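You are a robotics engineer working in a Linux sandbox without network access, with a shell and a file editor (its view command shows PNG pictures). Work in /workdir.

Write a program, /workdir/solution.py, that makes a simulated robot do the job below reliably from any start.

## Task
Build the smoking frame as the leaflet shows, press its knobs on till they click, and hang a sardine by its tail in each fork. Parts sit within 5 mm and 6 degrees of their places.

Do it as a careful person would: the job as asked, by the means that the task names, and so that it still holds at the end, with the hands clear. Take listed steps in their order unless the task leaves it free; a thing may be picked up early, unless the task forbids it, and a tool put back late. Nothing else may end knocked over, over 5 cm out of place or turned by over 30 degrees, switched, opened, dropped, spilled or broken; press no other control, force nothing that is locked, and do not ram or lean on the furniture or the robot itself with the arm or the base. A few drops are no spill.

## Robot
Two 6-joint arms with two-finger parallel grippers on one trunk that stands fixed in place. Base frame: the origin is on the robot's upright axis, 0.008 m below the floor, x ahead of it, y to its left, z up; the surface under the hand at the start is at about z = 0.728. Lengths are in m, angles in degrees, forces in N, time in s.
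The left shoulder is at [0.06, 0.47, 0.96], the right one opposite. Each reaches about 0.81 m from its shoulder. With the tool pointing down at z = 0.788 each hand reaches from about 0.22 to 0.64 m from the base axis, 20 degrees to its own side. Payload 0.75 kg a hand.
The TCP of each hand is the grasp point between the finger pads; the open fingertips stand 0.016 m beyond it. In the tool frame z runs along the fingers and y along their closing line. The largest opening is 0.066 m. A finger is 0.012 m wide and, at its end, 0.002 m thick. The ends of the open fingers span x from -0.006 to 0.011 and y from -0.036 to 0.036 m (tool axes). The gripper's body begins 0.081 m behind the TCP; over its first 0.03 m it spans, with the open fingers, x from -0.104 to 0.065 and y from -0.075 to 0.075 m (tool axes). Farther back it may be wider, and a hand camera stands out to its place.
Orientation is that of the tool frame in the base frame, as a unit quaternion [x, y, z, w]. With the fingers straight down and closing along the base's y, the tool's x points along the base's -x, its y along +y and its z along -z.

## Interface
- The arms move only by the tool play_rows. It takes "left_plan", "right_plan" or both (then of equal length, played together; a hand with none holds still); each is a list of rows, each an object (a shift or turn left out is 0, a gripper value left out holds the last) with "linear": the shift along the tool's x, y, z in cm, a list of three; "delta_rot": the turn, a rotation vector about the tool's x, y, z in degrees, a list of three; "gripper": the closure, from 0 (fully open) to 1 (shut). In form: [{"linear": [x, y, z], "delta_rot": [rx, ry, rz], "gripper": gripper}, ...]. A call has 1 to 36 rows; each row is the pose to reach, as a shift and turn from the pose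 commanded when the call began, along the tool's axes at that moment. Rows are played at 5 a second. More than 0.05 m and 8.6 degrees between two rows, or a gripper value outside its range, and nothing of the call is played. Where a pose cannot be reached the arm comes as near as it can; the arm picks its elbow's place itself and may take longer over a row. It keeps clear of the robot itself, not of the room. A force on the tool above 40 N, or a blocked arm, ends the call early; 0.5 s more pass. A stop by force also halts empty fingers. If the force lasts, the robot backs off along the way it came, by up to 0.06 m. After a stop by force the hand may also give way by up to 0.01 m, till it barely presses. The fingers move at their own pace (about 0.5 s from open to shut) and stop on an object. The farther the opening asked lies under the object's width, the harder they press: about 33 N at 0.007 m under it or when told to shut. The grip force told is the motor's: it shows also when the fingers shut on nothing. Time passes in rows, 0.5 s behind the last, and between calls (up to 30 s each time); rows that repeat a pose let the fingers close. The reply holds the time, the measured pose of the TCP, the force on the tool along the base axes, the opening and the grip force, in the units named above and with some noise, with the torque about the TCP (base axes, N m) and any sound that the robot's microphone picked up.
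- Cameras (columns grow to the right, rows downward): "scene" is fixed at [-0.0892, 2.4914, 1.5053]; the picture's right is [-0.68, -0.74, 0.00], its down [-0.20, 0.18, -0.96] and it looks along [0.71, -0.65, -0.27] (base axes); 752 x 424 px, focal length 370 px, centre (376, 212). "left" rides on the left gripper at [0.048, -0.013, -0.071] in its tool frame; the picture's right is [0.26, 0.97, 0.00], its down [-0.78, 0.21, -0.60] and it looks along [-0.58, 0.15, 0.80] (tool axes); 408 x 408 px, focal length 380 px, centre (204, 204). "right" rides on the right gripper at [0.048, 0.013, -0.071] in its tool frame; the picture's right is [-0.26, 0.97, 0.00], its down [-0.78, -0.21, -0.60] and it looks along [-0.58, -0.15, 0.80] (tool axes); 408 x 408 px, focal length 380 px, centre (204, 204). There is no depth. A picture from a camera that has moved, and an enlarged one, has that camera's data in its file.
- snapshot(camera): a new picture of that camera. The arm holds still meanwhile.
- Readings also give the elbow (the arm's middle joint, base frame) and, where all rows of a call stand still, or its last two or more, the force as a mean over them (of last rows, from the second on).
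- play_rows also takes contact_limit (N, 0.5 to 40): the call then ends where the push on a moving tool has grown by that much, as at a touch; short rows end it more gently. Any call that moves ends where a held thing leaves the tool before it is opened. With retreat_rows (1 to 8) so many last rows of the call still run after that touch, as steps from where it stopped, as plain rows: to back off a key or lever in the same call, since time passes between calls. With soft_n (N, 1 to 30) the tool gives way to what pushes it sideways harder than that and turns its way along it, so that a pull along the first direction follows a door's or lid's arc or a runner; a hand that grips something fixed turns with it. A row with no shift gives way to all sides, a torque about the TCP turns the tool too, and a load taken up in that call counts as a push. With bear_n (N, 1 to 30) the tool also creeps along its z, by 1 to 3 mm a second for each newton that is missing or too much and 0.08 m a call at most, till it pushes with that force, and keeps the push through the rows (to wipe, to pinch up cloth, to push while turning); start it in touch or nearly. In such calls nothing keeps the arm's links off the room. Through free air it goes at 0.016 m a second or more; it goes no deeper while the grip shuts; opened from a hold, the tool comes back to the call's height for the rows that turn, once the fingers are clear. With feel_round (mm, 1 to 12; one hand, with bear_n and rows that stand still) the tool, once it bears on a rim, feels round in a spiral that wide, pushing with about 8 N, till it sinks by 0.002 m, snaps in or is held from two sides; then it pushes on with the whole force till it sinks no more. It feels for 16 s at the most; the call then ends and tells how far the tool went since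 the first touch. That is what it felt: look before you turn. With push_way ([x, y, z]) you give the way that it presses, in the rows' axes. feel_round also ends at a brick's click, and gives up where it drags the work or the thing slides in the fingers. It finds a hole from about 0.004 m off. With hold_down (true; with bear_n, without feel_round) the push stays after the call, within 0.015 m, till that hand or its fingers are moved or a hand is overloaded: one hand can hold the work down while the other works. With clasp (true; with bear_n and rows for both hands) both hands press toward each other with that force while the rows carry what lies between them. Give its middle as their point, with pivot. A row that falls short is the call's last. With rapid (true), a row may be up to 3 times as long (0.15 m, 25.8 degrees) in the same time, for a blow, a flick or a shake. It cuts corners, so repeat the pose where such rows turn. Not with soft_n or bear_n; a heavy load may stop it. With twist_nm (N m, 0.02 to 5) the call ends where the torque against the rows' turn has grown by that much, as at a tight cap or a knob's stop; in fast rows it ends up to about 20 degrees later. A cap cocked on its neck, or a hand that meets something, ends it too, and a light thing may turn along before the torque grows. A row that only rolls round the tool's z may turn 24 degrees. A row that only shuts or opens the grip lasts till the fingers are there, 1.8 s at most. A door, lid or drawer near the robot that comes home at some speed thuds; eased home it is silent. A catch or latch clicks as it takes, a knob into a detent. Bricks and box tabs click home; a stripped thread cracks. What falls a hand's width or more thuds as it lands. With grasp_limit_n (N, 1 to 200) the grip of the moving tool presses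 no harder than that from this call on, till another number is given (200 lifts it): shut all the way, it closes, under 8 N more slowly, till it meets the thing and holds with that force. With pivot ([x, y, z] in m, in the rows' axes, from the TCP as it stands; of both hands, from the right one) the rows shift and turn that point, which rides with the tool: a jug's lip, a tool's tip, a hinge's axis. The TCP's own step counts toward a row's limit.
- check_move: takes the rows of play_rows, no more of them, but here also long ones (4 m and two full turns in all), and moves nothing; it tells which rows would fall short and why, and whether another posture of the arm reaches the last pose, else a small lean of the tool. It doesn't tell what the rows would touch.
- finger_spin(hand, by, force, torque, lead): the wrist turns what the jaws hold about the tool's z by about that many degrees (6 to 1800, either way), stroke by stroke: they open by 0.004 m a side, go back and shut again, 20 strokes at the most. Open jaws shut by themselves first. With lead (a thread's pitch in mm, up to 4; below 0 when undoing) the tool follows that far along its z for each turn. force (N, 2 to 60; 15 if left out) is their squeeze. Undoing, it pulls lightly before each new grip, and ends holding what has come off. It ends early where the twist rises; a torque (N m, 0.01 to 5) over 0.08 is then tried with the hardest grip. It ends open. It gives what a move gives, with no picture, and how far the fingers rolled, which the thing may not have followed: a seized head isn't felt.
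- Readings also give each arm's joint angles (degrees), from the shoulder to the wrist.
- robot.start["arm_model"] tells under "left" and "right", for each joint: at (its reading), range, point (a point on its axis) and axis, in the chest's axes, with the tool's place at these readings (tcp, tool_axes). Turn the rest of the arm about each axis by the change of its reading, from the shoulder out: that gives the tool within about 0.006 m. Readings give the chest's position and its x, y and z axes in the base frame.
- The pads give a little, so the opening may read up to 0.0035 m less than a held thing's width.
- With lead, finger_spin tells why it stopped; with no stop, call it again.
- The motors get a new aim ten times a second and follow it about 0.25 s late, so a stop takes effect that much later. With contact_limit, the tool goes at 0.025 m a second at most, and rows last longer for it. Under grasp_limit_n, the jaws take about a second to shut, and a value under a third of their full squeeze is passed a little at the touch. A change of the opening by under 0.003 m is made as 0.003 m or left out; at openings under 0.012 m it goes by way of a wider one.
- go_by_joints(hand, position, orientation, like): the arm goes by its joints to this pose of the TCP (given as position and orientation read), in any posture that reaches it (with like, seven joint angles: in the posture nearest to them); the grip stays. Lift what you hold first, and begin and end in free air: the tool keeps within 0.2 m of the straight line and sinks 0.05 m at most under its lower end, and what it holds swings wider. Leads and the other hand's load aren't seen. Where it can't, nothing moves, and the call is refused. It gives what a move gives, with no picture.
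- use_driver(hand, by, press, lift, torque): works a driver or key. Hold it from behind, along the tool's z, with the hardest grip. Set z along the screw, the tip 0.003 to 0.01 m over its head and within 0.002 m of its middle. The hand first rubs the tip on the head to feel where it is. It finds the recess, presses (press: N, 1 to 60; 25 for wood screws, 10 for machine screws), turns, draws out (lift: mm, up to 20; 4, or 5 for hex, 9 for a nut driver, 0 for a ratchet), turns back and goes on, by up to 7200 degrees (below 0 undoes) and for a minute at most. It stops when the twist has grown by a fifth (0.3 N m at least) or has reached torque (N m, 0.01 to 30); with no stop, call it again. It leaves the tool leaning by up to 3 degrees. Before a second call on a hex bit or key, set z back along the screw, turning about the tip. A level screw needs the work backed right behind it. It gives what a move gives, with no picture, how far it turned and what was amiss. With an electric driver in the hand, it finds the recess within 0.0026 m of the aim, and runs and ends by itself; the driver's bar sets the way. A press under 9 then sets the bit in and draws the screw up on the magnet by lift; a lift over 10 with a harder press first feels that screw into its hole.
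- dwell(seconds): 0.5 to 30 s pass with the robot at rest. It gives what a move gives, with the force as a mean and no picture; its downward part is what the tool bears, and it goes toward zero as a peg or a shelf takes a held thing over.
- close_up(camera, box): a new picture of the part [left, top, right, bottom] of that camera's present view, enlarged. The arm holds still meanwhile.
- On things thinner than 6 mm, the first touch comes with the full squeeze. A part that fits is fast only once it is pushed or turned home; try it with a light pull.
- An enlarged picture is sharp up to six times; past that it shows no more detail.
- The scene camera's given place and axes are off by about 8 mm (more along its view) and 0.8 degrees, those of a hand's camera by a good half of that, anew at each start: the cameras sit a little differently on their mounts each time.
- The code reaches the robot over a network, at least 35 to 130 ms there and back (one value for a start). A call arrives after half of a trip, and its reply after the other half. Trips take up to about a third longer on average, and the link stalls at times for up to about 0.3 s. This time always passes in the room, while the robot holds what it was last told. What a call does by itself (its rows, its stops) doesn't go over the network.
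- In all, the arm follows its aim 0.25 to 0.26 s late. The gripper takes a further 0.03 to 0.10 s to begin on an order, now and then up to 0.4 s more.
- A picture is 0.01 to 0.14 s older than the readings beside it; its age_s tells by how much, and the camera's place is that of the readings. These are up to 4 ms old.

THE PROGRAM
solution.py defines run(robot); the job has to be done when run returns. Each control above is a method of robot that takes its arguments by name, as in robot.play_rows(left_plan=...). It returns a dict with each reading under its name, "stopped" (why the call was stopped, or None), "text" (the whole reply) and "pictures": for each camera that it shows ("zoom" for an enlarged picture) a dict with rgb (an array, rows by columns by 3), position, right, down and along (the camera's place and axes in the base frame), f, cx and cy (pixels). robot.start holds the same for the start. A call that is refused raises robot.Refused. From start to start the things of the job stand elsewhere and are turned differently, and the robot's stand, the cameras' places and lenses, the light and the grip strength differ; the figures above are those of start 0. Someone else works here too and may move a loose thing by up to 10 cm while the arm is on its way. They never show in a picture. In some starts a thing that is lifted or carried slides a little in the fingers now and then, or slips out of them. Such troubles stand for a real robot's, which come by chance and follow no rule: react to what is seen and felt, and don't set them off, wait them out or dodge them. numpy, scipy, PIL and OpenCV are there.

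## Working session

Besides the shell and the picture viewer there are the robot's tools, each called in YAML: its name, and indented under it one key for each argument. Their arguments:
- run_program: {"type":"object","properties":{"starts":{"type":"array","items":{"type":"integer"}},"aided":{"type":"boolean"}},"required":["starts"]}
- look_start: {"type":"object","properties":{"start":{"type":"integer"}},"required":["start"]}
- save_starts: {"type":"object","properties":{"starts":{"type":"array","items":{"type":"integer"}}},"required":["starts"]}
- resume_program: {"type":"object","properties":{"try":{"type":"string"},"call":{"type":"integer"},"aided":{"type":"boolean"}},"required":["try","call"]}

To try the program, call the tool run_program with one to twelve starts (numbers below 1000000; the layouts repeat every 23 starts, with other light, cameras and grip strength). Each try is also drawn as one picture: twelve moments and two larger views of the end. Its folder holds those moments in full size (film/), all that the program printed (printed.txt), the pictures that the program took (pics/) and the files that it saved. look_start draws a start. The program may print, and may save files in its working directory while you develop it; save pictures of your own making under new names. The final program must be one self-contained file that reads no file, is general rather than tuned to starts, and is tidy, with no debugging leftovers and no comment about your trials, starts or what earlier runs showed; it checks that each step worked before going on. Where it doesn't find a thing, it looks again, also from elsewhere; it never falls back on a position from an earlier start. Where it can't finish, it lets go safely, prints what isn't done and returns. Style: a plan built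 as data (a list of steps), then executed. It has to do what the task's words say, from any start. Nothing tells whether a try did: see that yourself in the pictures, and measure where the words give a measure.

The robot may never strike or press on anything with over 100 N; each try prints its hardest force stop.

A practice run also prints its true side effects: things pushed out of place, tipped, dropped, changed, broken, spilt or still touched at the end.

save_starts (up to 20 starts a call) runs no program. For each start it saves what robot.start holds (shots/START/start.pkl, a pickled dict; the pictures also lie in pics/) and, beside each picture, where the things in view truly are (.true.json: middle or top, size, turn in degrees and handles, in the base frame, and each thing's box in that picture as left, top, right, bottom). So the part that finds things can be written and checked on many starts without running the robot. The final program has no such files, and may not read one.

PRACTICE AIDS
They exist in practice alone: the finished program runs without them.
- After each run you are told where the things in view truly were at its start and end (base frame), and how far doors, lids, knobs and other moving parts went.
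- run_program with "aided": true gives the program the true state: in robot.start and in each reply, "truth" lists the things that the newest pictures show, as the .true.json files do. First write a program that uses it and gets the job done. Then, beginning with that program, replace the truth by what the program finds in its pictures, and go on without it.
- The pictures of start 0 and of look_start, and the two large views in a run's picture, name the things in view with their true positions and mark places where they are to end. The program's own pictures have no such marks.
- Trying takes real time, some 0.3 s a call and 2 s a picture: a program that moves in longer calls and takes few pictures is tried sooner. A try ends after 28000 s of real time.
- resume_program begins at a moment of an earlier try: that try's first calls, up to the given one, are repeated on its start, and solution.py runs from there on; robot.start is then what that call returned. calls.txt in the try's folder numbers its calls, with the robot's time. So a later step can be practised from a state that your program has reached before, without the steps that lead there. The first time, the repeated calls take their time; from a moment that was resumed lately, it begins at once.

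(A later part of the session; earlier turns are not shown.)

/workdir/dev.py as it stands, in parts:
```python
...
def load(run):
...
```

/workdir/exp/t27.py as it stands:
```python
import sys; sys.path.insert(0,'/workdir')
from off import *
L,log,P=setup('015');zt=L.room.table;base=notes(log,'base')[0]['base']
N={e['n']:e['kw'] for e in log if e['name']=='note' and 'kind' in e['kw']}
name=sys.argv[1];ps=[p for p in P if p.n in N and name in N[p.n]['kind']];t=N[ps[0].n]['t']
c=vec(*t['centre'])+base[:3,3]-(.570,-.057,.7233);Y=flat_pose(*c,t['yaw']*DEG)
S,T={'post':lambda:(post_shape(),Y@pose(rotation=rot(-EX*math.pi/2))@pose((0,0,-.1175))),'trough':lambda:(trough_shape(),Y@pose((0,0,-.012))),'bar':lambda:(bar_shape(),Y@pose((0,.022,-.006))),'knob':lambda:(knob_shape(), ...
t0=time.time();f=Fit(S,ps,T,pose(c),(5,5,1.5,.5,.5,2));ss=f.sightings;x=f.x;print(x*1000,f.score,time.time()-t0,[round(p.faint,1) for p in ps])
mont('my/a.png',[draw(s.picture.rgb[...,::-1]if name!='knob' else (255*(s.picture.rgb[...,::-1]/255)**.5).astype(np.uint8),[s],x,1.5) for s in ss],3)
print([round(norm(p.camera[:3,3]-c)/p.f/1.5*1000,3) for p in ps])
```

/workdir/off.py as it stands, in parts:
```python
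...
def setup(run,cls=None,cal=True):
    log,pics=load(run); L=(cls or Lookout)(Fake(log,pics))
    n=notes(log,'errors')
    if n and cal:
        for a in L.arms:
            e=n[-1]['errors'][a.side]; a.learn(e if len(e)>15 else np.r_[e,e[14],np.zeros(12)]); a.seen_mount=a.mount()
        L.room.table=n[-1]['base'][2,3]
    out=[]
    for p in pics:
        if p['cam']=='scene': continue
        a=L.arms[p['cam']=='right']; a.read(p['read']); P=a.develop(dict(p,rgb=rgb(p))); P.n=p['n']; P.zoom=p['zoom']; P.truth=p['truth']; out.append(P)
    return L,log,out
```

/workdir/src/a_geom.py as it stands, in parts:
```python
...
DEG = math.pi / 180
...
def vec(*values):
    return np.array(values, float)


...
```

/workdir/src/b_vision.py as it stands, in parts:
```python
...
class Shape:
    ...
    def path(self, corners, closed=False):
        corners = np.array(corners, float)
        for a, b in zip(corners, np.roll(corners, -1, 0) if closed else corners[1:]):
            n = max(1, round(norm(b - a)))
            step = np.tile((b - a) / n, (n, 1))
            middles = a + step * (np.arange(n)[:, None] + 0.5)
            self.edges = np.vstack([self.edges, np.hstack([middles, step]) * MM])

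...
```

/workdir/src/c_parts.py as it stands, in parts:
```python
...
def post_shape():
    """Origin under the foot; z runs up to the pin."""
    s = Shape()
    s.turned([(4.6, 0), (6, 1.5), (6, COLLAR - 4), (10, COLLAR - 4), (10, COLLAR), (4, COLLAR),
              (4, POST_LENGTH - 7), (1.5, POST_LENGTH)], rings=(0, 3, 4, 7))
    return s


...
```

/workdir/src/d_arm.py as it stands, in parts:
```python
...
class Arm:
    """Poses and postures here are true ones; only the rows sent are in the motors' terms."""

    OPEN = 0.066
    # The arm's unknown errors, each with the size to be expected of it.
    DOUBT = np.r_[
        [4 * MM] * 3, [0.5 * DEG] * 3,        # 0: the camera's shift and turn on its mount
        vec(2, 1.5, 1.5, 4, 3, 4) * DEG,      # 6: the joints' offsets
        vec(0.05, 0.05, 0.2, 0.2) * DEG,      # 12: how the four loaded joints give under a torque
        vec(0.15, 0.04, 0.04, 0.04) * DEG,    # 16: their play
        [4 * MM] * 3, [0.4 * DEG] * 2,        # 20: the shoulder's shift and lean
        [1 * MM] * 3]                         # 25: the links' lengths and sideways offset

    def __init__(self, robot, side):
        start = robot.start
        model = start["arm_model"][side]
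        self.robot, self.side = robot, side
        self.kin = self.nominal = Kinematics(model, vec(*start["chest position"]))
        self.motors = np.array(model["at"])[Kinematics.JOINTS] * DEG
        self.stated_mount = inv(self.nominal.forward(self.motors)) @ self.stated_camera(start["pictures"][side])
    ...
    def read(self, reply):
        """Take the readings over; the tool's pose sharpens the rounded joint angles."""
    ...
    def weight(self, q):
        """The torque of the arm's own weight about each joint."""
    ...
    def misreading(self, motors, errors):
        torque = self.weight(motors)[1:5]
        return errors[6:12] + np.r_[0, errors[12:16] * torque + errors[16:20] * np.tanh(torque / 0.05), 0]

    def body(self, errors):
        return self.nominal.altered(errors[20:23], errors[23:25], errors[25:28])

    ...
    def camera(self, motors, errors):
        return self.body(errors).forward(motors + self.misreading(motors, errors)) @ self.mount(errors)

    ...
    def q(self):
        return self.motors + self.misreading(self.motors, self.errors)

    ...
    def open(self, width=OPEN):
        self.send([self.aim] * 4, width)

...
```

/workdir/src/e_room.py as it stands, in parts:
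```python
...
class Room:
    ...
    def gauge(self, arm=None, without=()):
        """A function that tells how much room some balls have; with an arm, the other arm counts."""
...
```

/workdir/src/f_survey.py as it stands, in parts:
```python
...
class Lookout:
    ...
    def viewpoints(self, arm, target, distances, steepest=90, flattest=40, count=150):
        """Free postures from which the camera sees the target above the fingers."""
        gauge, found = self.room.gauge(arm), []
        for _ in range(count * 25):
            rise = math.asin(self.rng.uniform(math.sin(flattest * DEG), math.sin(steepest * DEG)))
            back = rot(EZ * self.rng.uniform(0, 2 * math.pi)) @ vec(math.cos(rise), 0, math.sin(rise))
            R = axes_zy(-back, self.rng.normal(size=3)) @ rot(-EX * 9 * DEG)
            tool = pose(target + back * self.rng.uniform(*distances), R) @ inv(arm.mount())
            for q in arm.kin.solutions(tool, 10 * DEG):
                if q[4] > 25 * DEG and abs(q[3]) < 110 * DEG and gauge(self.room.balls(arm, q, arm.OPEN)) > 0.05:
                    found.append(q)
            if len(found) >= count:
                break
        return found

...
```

View /workdir/my/a.png

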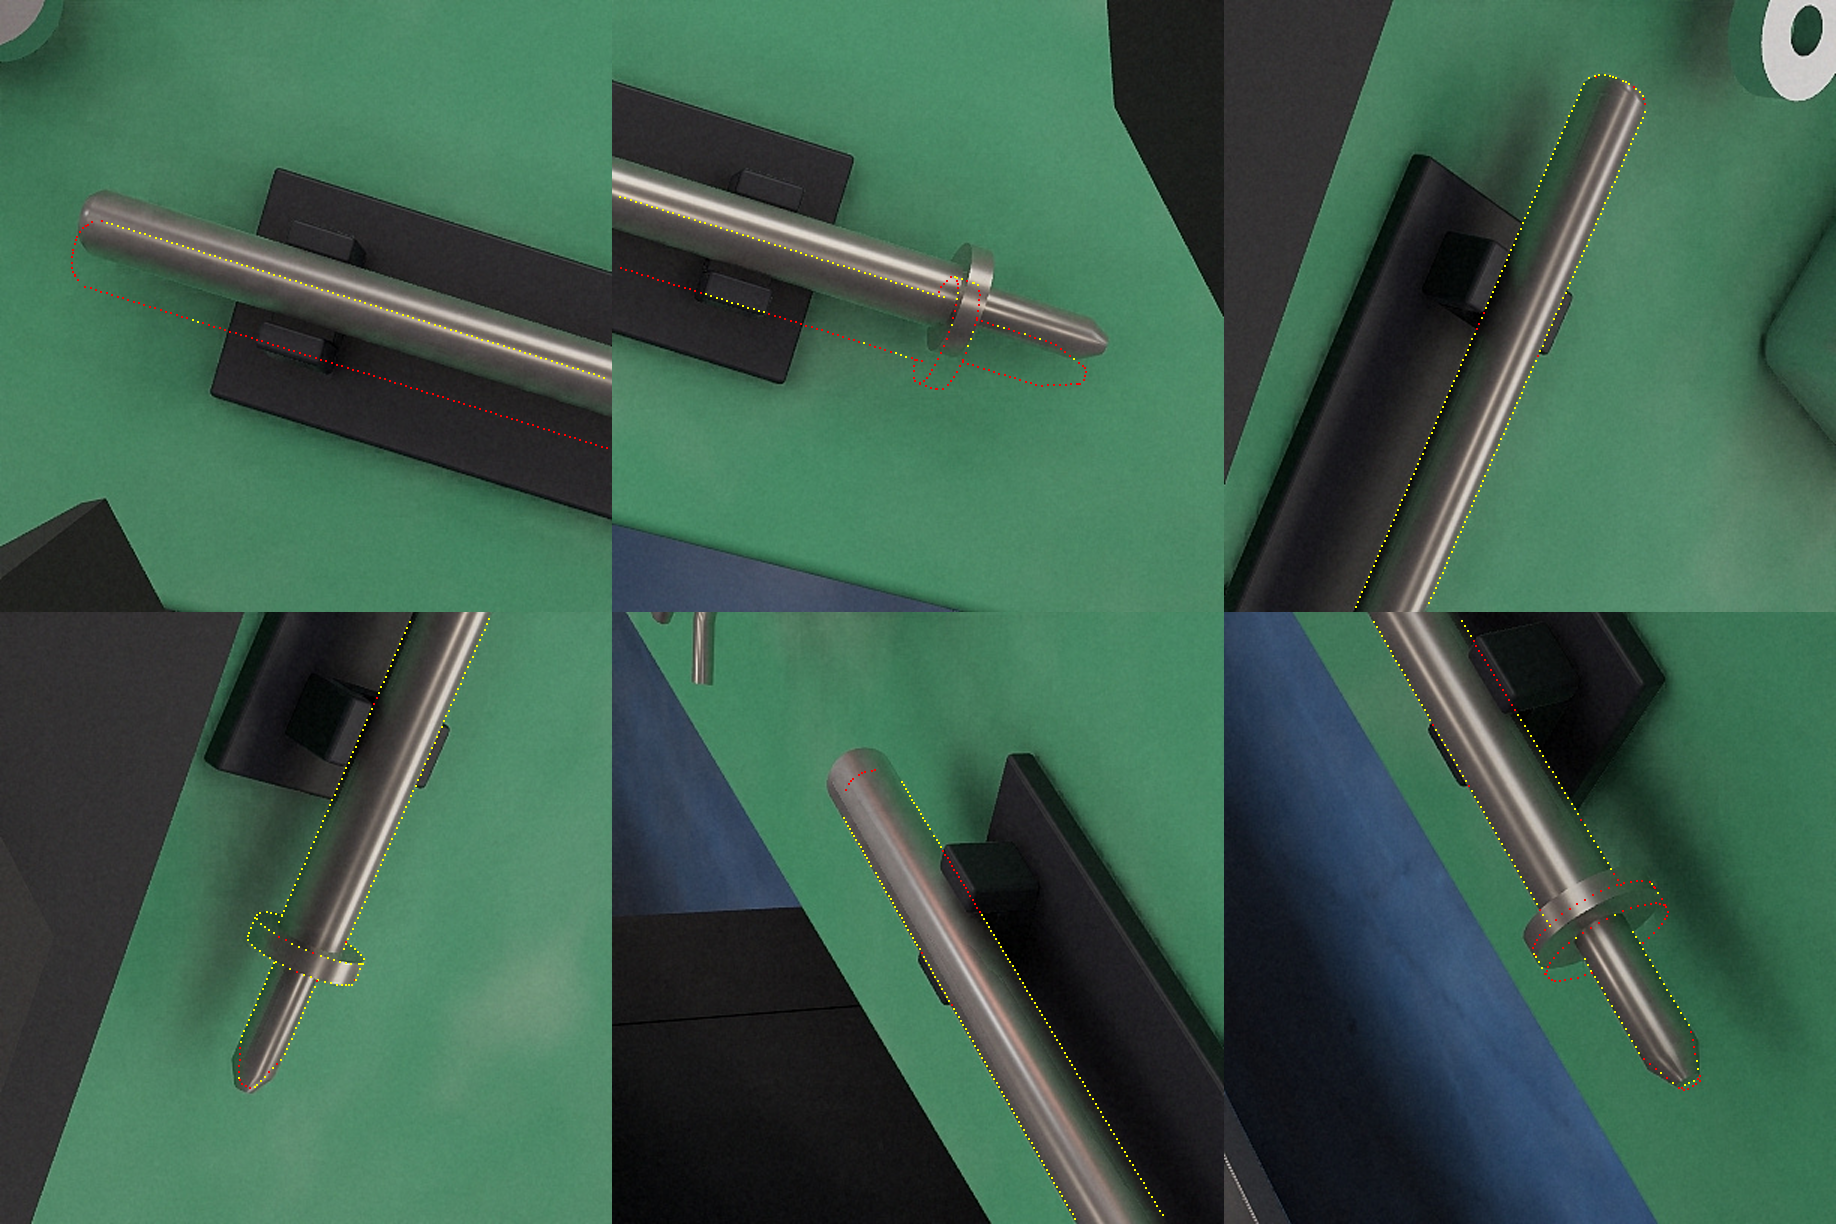

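```bash
cd /workdir && grep -n "^class\|^def " src/b_vision.py
```

```text
7:class Shape:
93:def edge_filter(angle):
104:class Picture:
186:class Sighting:
242:def slide(sightings, x, reach, blur=2):
258:def refine(sightings, x, sigma, widths=(4, 2.5, 1.5, 1.0, 0.7)):
277:def search(sightings, frame, sigma, rng, count=2500):
308:class Fit:
```

```bash
cd /workdir && cat > exp/t28.py <<'E'
import sys; sys.path.insert(0,'/workdir')
from off import *
L,log,P=setup('015');_,pics=load('015');pics=[p for p in pics if p['cam']!='scene']
N={e['n']:e['kw'] for e in log if e['name']=='note' and 'kind' in e['kw']}
last=None
for p,d in zip(P,pics):
    if p.arm.side=='right' and (last is None or abs(p.motors-last).max()>.02):
        print(p.n,N.get(p.n,{}).get('kind'),(p.motors/DEG).round(),p.arm.weight(p.motors).round(2),p.camera[:3,3])
    last=p.motors
L,log,P=setup('014_start7');E,base=pickle.load(open('my/cal_014_start7.pkl','rb'))
print(sorted(np.round([p.arm.weight(p.motors)[1] for p in P if p.arm.side=='right'],1))[:8])
E
python3 exp/t28.py
```

```text
0 None [50.  8. 80. -0. 93. 50.] [ 0.    5.41  3.49  0.06  0.03 -0.  ] [ 0.267 -0.147  1.137]
9 None [  87.   53.   57.  -80.   88. -119.] [ 0.    8.44  3.18  0.64 -0.24  0.06] [0.24  0.091 0.994]
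12 None [-18.   1. 143.  87.  47. 129.] [ 0.    3.43  2.22 -0.32 -0.43 -0.06] [ 0.394 -0.53   0.938]
15 None [ 61. -12. 145. -73.  35.  31.] [ 0.    2.85  2.9   0.25 -0.11 -0.06] [ 0.241 -0.317  0.946]
17 None [ 81.  55.  44. -44. 102.  53.] [ 0.    8.59  3.25  0.52 -0.18 -0.05] [0.197 0.027 0.92 ]
19 None [ 39.   2. 106.  19.  41.  57.] [ 0.    5.03  3.68 -0.08  0.37  0.04] [ 0.343 -0.15   1.078]
21 None [ 38. -53. 159.  -5.  38. -16.] [ 0.   -0.08  3.79  0.01  0.47 -0.02] [ 0.156 -0.395  0.975]
23 None [ -6.  11. 143. 100.  74.   1.] [ 0.    3.94  1.7  -0.28 -0.61  0.03] [ 0.365 -0.388  0.999]
25 None [ 59.  36.  42. -13.  87.  95.] [0.   7.82 3.56 0.23 0.18 0.02] [0.345 0.024 1.111]
27 None [ -2.   9. 101.  62.  70.  62.] [ 0.    5.39  3.4  -0.51 -0.1   0.02] [ 0.489 -0.367  1.136]
29 None [ 16. -22. 143.  77.  44.  13.] [ 0.    2.26  3.39 -0.36 -0.12  0.06] [ 0.284 -0.294  1.082]
56 frame post [  43.  -47.  146.  -28.   54. -159.] [0.   0.26 3.66 0.26 0.21 0.02] [ 0.257 -0.374  1.08 ]
59 frame post [ 157.  -56.  154.  -41.   99. -159.] [ 0.   -0.96  3.17  0.42 -0.23  0.05] [ 0.018 -0.346  1.041]
63 frame post [-25.  40.  90.  33.  98. 102.] [ 0.    6.73  2.16 -0.24 -0.52 -0.06] [ 0.495 -0.565  0.896]
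66 drip trough [38. 14. 90.  3. 82. 35.] [ 0.    5.84  3.35  0.01 -0.01 -0.  ] [ 0.331 -0.195  1.047]
69 drip trough [ 90.  26.  98. -55. 102. -22.] [ 0.    6.09  2.55  0.46 -0.43 -0.03] [ 0.16  -0.144  1.013]
72 drip trough [ 79.  31.  86. -34.  85.  86.] [ 0.    6.81  2.9   0.4  -0.27 -0.03] [ 0.17  -0.052  0.919]
75 fork bar [  78.   15.   79.  -38.   74. -135.] [0.   6.11 3.56 0.38 0.07 0.03] [ 0.272 -0.022  1.136]
80 fork bar [ 25. -19. 154.  98.  45.  41.] [ 0.    2.03  2.81 -0.32 -0.38  0.01] [ 0.27  -0.28   1.042]
84 fork bar [  4.  23. 125.  78.  67.  90.] [ 0.    5.09  1.81 -0.33 -0.52 -0.06] [ 0.451 -0.34   0.923]
88 lock knob [ 21.  10.  88.  -9. 103.  -2.] [ 0.    5.38  3.23  0.1  -0.19 -0.01] [ 0.358 -0.356  1.098]
90 lock knob [ 69.  13. 112. -43.  99.  -6.] [ 0.    4.9   2.53  0.39 -0.42 -0.04] [ 0.218 -0.256  1.022]
92 lock knob [ 56.  47.  88. -42. 103.  26.] [ 0.    7.    2.02  0.35 -0.54 -0.06] [ 0.295 -0.214  0.869]
94 brined sardine [ 27.  15. 118. -78.  50. -33.] [ 0.    5.37  2.81  0.35 -0.26 -0.03] [ 0.448 -0.424  0.979]
97 brined sardine [ 43.   6. 144. -88.  56.  43.] [ 0.    3.71  1.97  0.27 -0.47 -0.07] [ 0.292 -0.412  0.914]
100 frame base [ 40.  32.  52.   8.  71. 107.] [ 0.    7.7   3.71 -0.02  0.28  0.03] [ 0.478 -0.056  1.13 ]
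103 frame base [  70.   17.  115. -105.   44.  -99.] [ 0.    5.76  3.01  0.37 -0.43  0.06] [ 0.313 -0.061  1.018]
105 frame base [  69.   29.  111. -111.   38. -149.] [ 0.    6.44  2.65  0.3  -0.49  0.07] [ 0.288 -0.022  0.899]
[np.float64(-1.0), np.float64(0.0), np.float64(0.0), np.float64(0.1), np.float64(0.6), np.float64(0.9), np.float64(1.0), np.float64(1.2)]
```

```bash
cd /workdir && python3 - <<'E'
s=open('src/d_arm.py').read()
s=s.replace("        vec(0.15, 0.04, 0.04, 0.04) * DEG,    # 16: their play\n","").replace("# 20: the sh","# 16: the sh").replace("# 25: the l","# 21: the l")
s=s.replace('''        torque = self.weight(motors)[1:5]
        return errors[6:12] + np.r_[0, errors[12:16] * torque + errors[16:20] * np.tanh(torque / 0.05), 0]
''','''        return errors[6:12] + np.r_[0, errors[12:16], 0] * self.weight(motors)

    def steady(self, q):
        """Whether the arm's weight takes up the play of its shoulder."""
        return self.weight(q)[1] > 2.0
''').replace("errors[20:23], errors[23:25], errors[25:28]","errors[16:19], errors[19:21], errors[21:24]")
open('src/d_arm.py','w').write(s)
s=open('src/f_survey.py').read()
s=s.replace("if q[4] > 25 * DEG and abs(q[3]) < 110 * DEG and gauge(","if q[4] > 25 * DEG and abs(q[3]) < 110 * DEG and arm.steady(q) and gauge(")
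open('src/f_survey.py','w').write(s)
s=open('off.py').read()
s=s.replace("e if len(e)>15 else np.r_[e,e[14],np.zeros(12)]","e if len(e)==24 else np.r_[e[:16],e[20:]] if len(e)==28 else np.r_[e,e[14],np.zeros(8)]")
open('off.py','w').write(s)
E
sed -i 's/POST_LENGTH - 7/POST_LENGTH - 5/' src/c_parts.py; sed -i "s/setup('015')/setup('016')/" exp/t27.py; ./build.sh exp/e7.py
```

```text
(no output)
```

run_program:
  starts: [8]
  aided: true

```text
start 8: the program ran to its end; ended at 250 s after 102 calls; force stops 0; side effects: none; picture: runs/016_start8/film.png
truly, at the start (base frame, m): frame base middle [0.57, -0.057, 0.742], turned -88.0 degrees; frame post middle [0.338, 0.296, 0.741], turned 3.0 degrees; drip trough middle [0.441, 0.068, 0.735], turned -85.0 degrees; frame post middle [0.294, -0.376, 0.741], turned 175.0 degrees; drip trough middle [0.429, -0.213, 0.735], turned -104.0 degrees; fork bar middle [0.324, -0.043, 0.743], turned -92.0 degrees; brined sardine middle [0.488, 0.344, 0.742], turned 86.0 degrees; brined sardine middle [0.544, 0.284, 0.742], turned 82.0 degrees; brined sardine middle [0.63, 0.301, 0.742], turned 78.0 degrees; brined sardine middle [0.488, -0.429, 0.742], turned -93.0 degrees; brined sardine middle [0.554, -0.436, 0.742], turned -98.0 degrees; brined sardine middle [0.62, -0.443, 0.742], turned -95.0 degrees; lock knob middle [0.401, 0.248, 0.739], turned -108.0 degrees; lock knob middle [0.415, -0.393, 0.739], turned -121.0 degrees; bar rest middle [0.345, -0.043, 0.73], turned -92.0 degrees; post cradle middle [0.337, 0.284, 0.732], turned -87.0 degrees
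truly, at the end (base frame, m): frame base middle [0.57, -0.057, 0.742], turned -88.0 degrees; frame post middle [0.338, 0.296, 0.741], turned 3.0 degrees; drip trough middle [0.441, 0.068, 0.735], turned -85.0 degrees; frame post middle [0.294, -0.376, 0.741], turned 175.0 degrees; drip trough middle [0.429, -0.213, 0.735], turned -104.0 degrees; fork bar middle [0.324, -0.043, 0.743], turned -92.0 degrees; brined sardine middle [0.488, 0.344, 0.742], turned 86.0 degrees; brined sardine middle [0.544, 0.284, 0.742], turned 82.0 degrees; brined sardine middle [0.63, 0.301, 0.742], turned 78.0 degrees; brined sardine middle [0.488, -0.429, 0.742], turned -93.0 degrees; brined sardine middle [0.554, -0.436, 0.742], turned -98.0 degrees; brined sardine middle [0.62, -0.443, 0.742], turned -95.0 degrees; lock knob middle [0.401, 0.248, 0.739], turned -108.0 degrees; lock knob middle [0.415, -0.393, 0.739], turned -121.0 degrees; bar rest middle [0.345, -0.043, 0.73], turned -92.0 degrees; post cradle middle [0.295, -0.363, 0.732], turned -95.0 degrees
```

```bash
cd /workdir && sed -i "s#mont('my/a.png',#mont(f'my/a_{name}.png',#" exp/t27.py && for n in post trough bar knob sardine base; do python3 exp/t27.py $n | head -1 | cut -c1-200; done; python3 -c "
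import cv2,numpy as np
r=lambda n:cv2.imread(f'my/a_{n}.png')
cv2.imwrite('my/a.png',np.vstack([r('knob'),r('base')]));cv2.imwrite('my/b.png',cv2.resize(r('trough'),None,fx=.8,fy=.8,interpolation=cv2.INTER_AREA))"
```

```text
[-0.342  0.443 -1.037 -1.12   0.096  5.244 -0.093 -0.378  0.4    0.613  1.747 -0.697  0.253  0.481  0.472 -0.324  0.778 -0.343] 0.6828273850804031 1.7691020965576172 [np.float32(2.6), np.float32(2.5),
[ 0.143 -1.357 -1.566  1.074  3.782 -2.642 -0.326 -0.241 -0.105 -0.041 -0.179 -0.348 -0.262  0.562 -0.47   0.05  -0.383 -0.24 ] 0.8939557687025851 1.8293914794921875 [np.float32(3.0), np.float32(2.9),
[-0.364 -1.449 -0.761  1.206 -4.966  3.332  0.517  0.305  0.12   0.825  1.031  0.692  2.844  1.932 -0.275 -1.344  1.329  0.146  0.334  0.245 -0.832 -0.041 -0.738 -0.258] 0.5827335266896096 3.120472192
[-0.733 -1.07  -2.395  4.128  8.198  6.137 -0.49   0.507  0.084  1.069 -0.751 -0.382] 0.44717955171830964 1.0237014293670654 [np.float32(2.4), np.float32(2.5), np.float32(2.8)]
[-1.781 -1.24  -0.182  5.272 -9.11   3.606 -0.235 -0.646  0.838 -0.153 -0.199 -0.246  0.488  1.103] 0.6511921872043911 1.1815967559814453 [np.float32(5.9), np.float32(4.1), np.float32(6.9), np.float32
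[ 0.994 -0.396 -0.508 -0.409  5.162 -6.392  0.991 -0.537 -0.047  0.275 -0.545  0.564] 0.6787451645637362 1.0308802127838135 [np.float32(2.9), np.float32(3.0), np.float32(3.1)]
```

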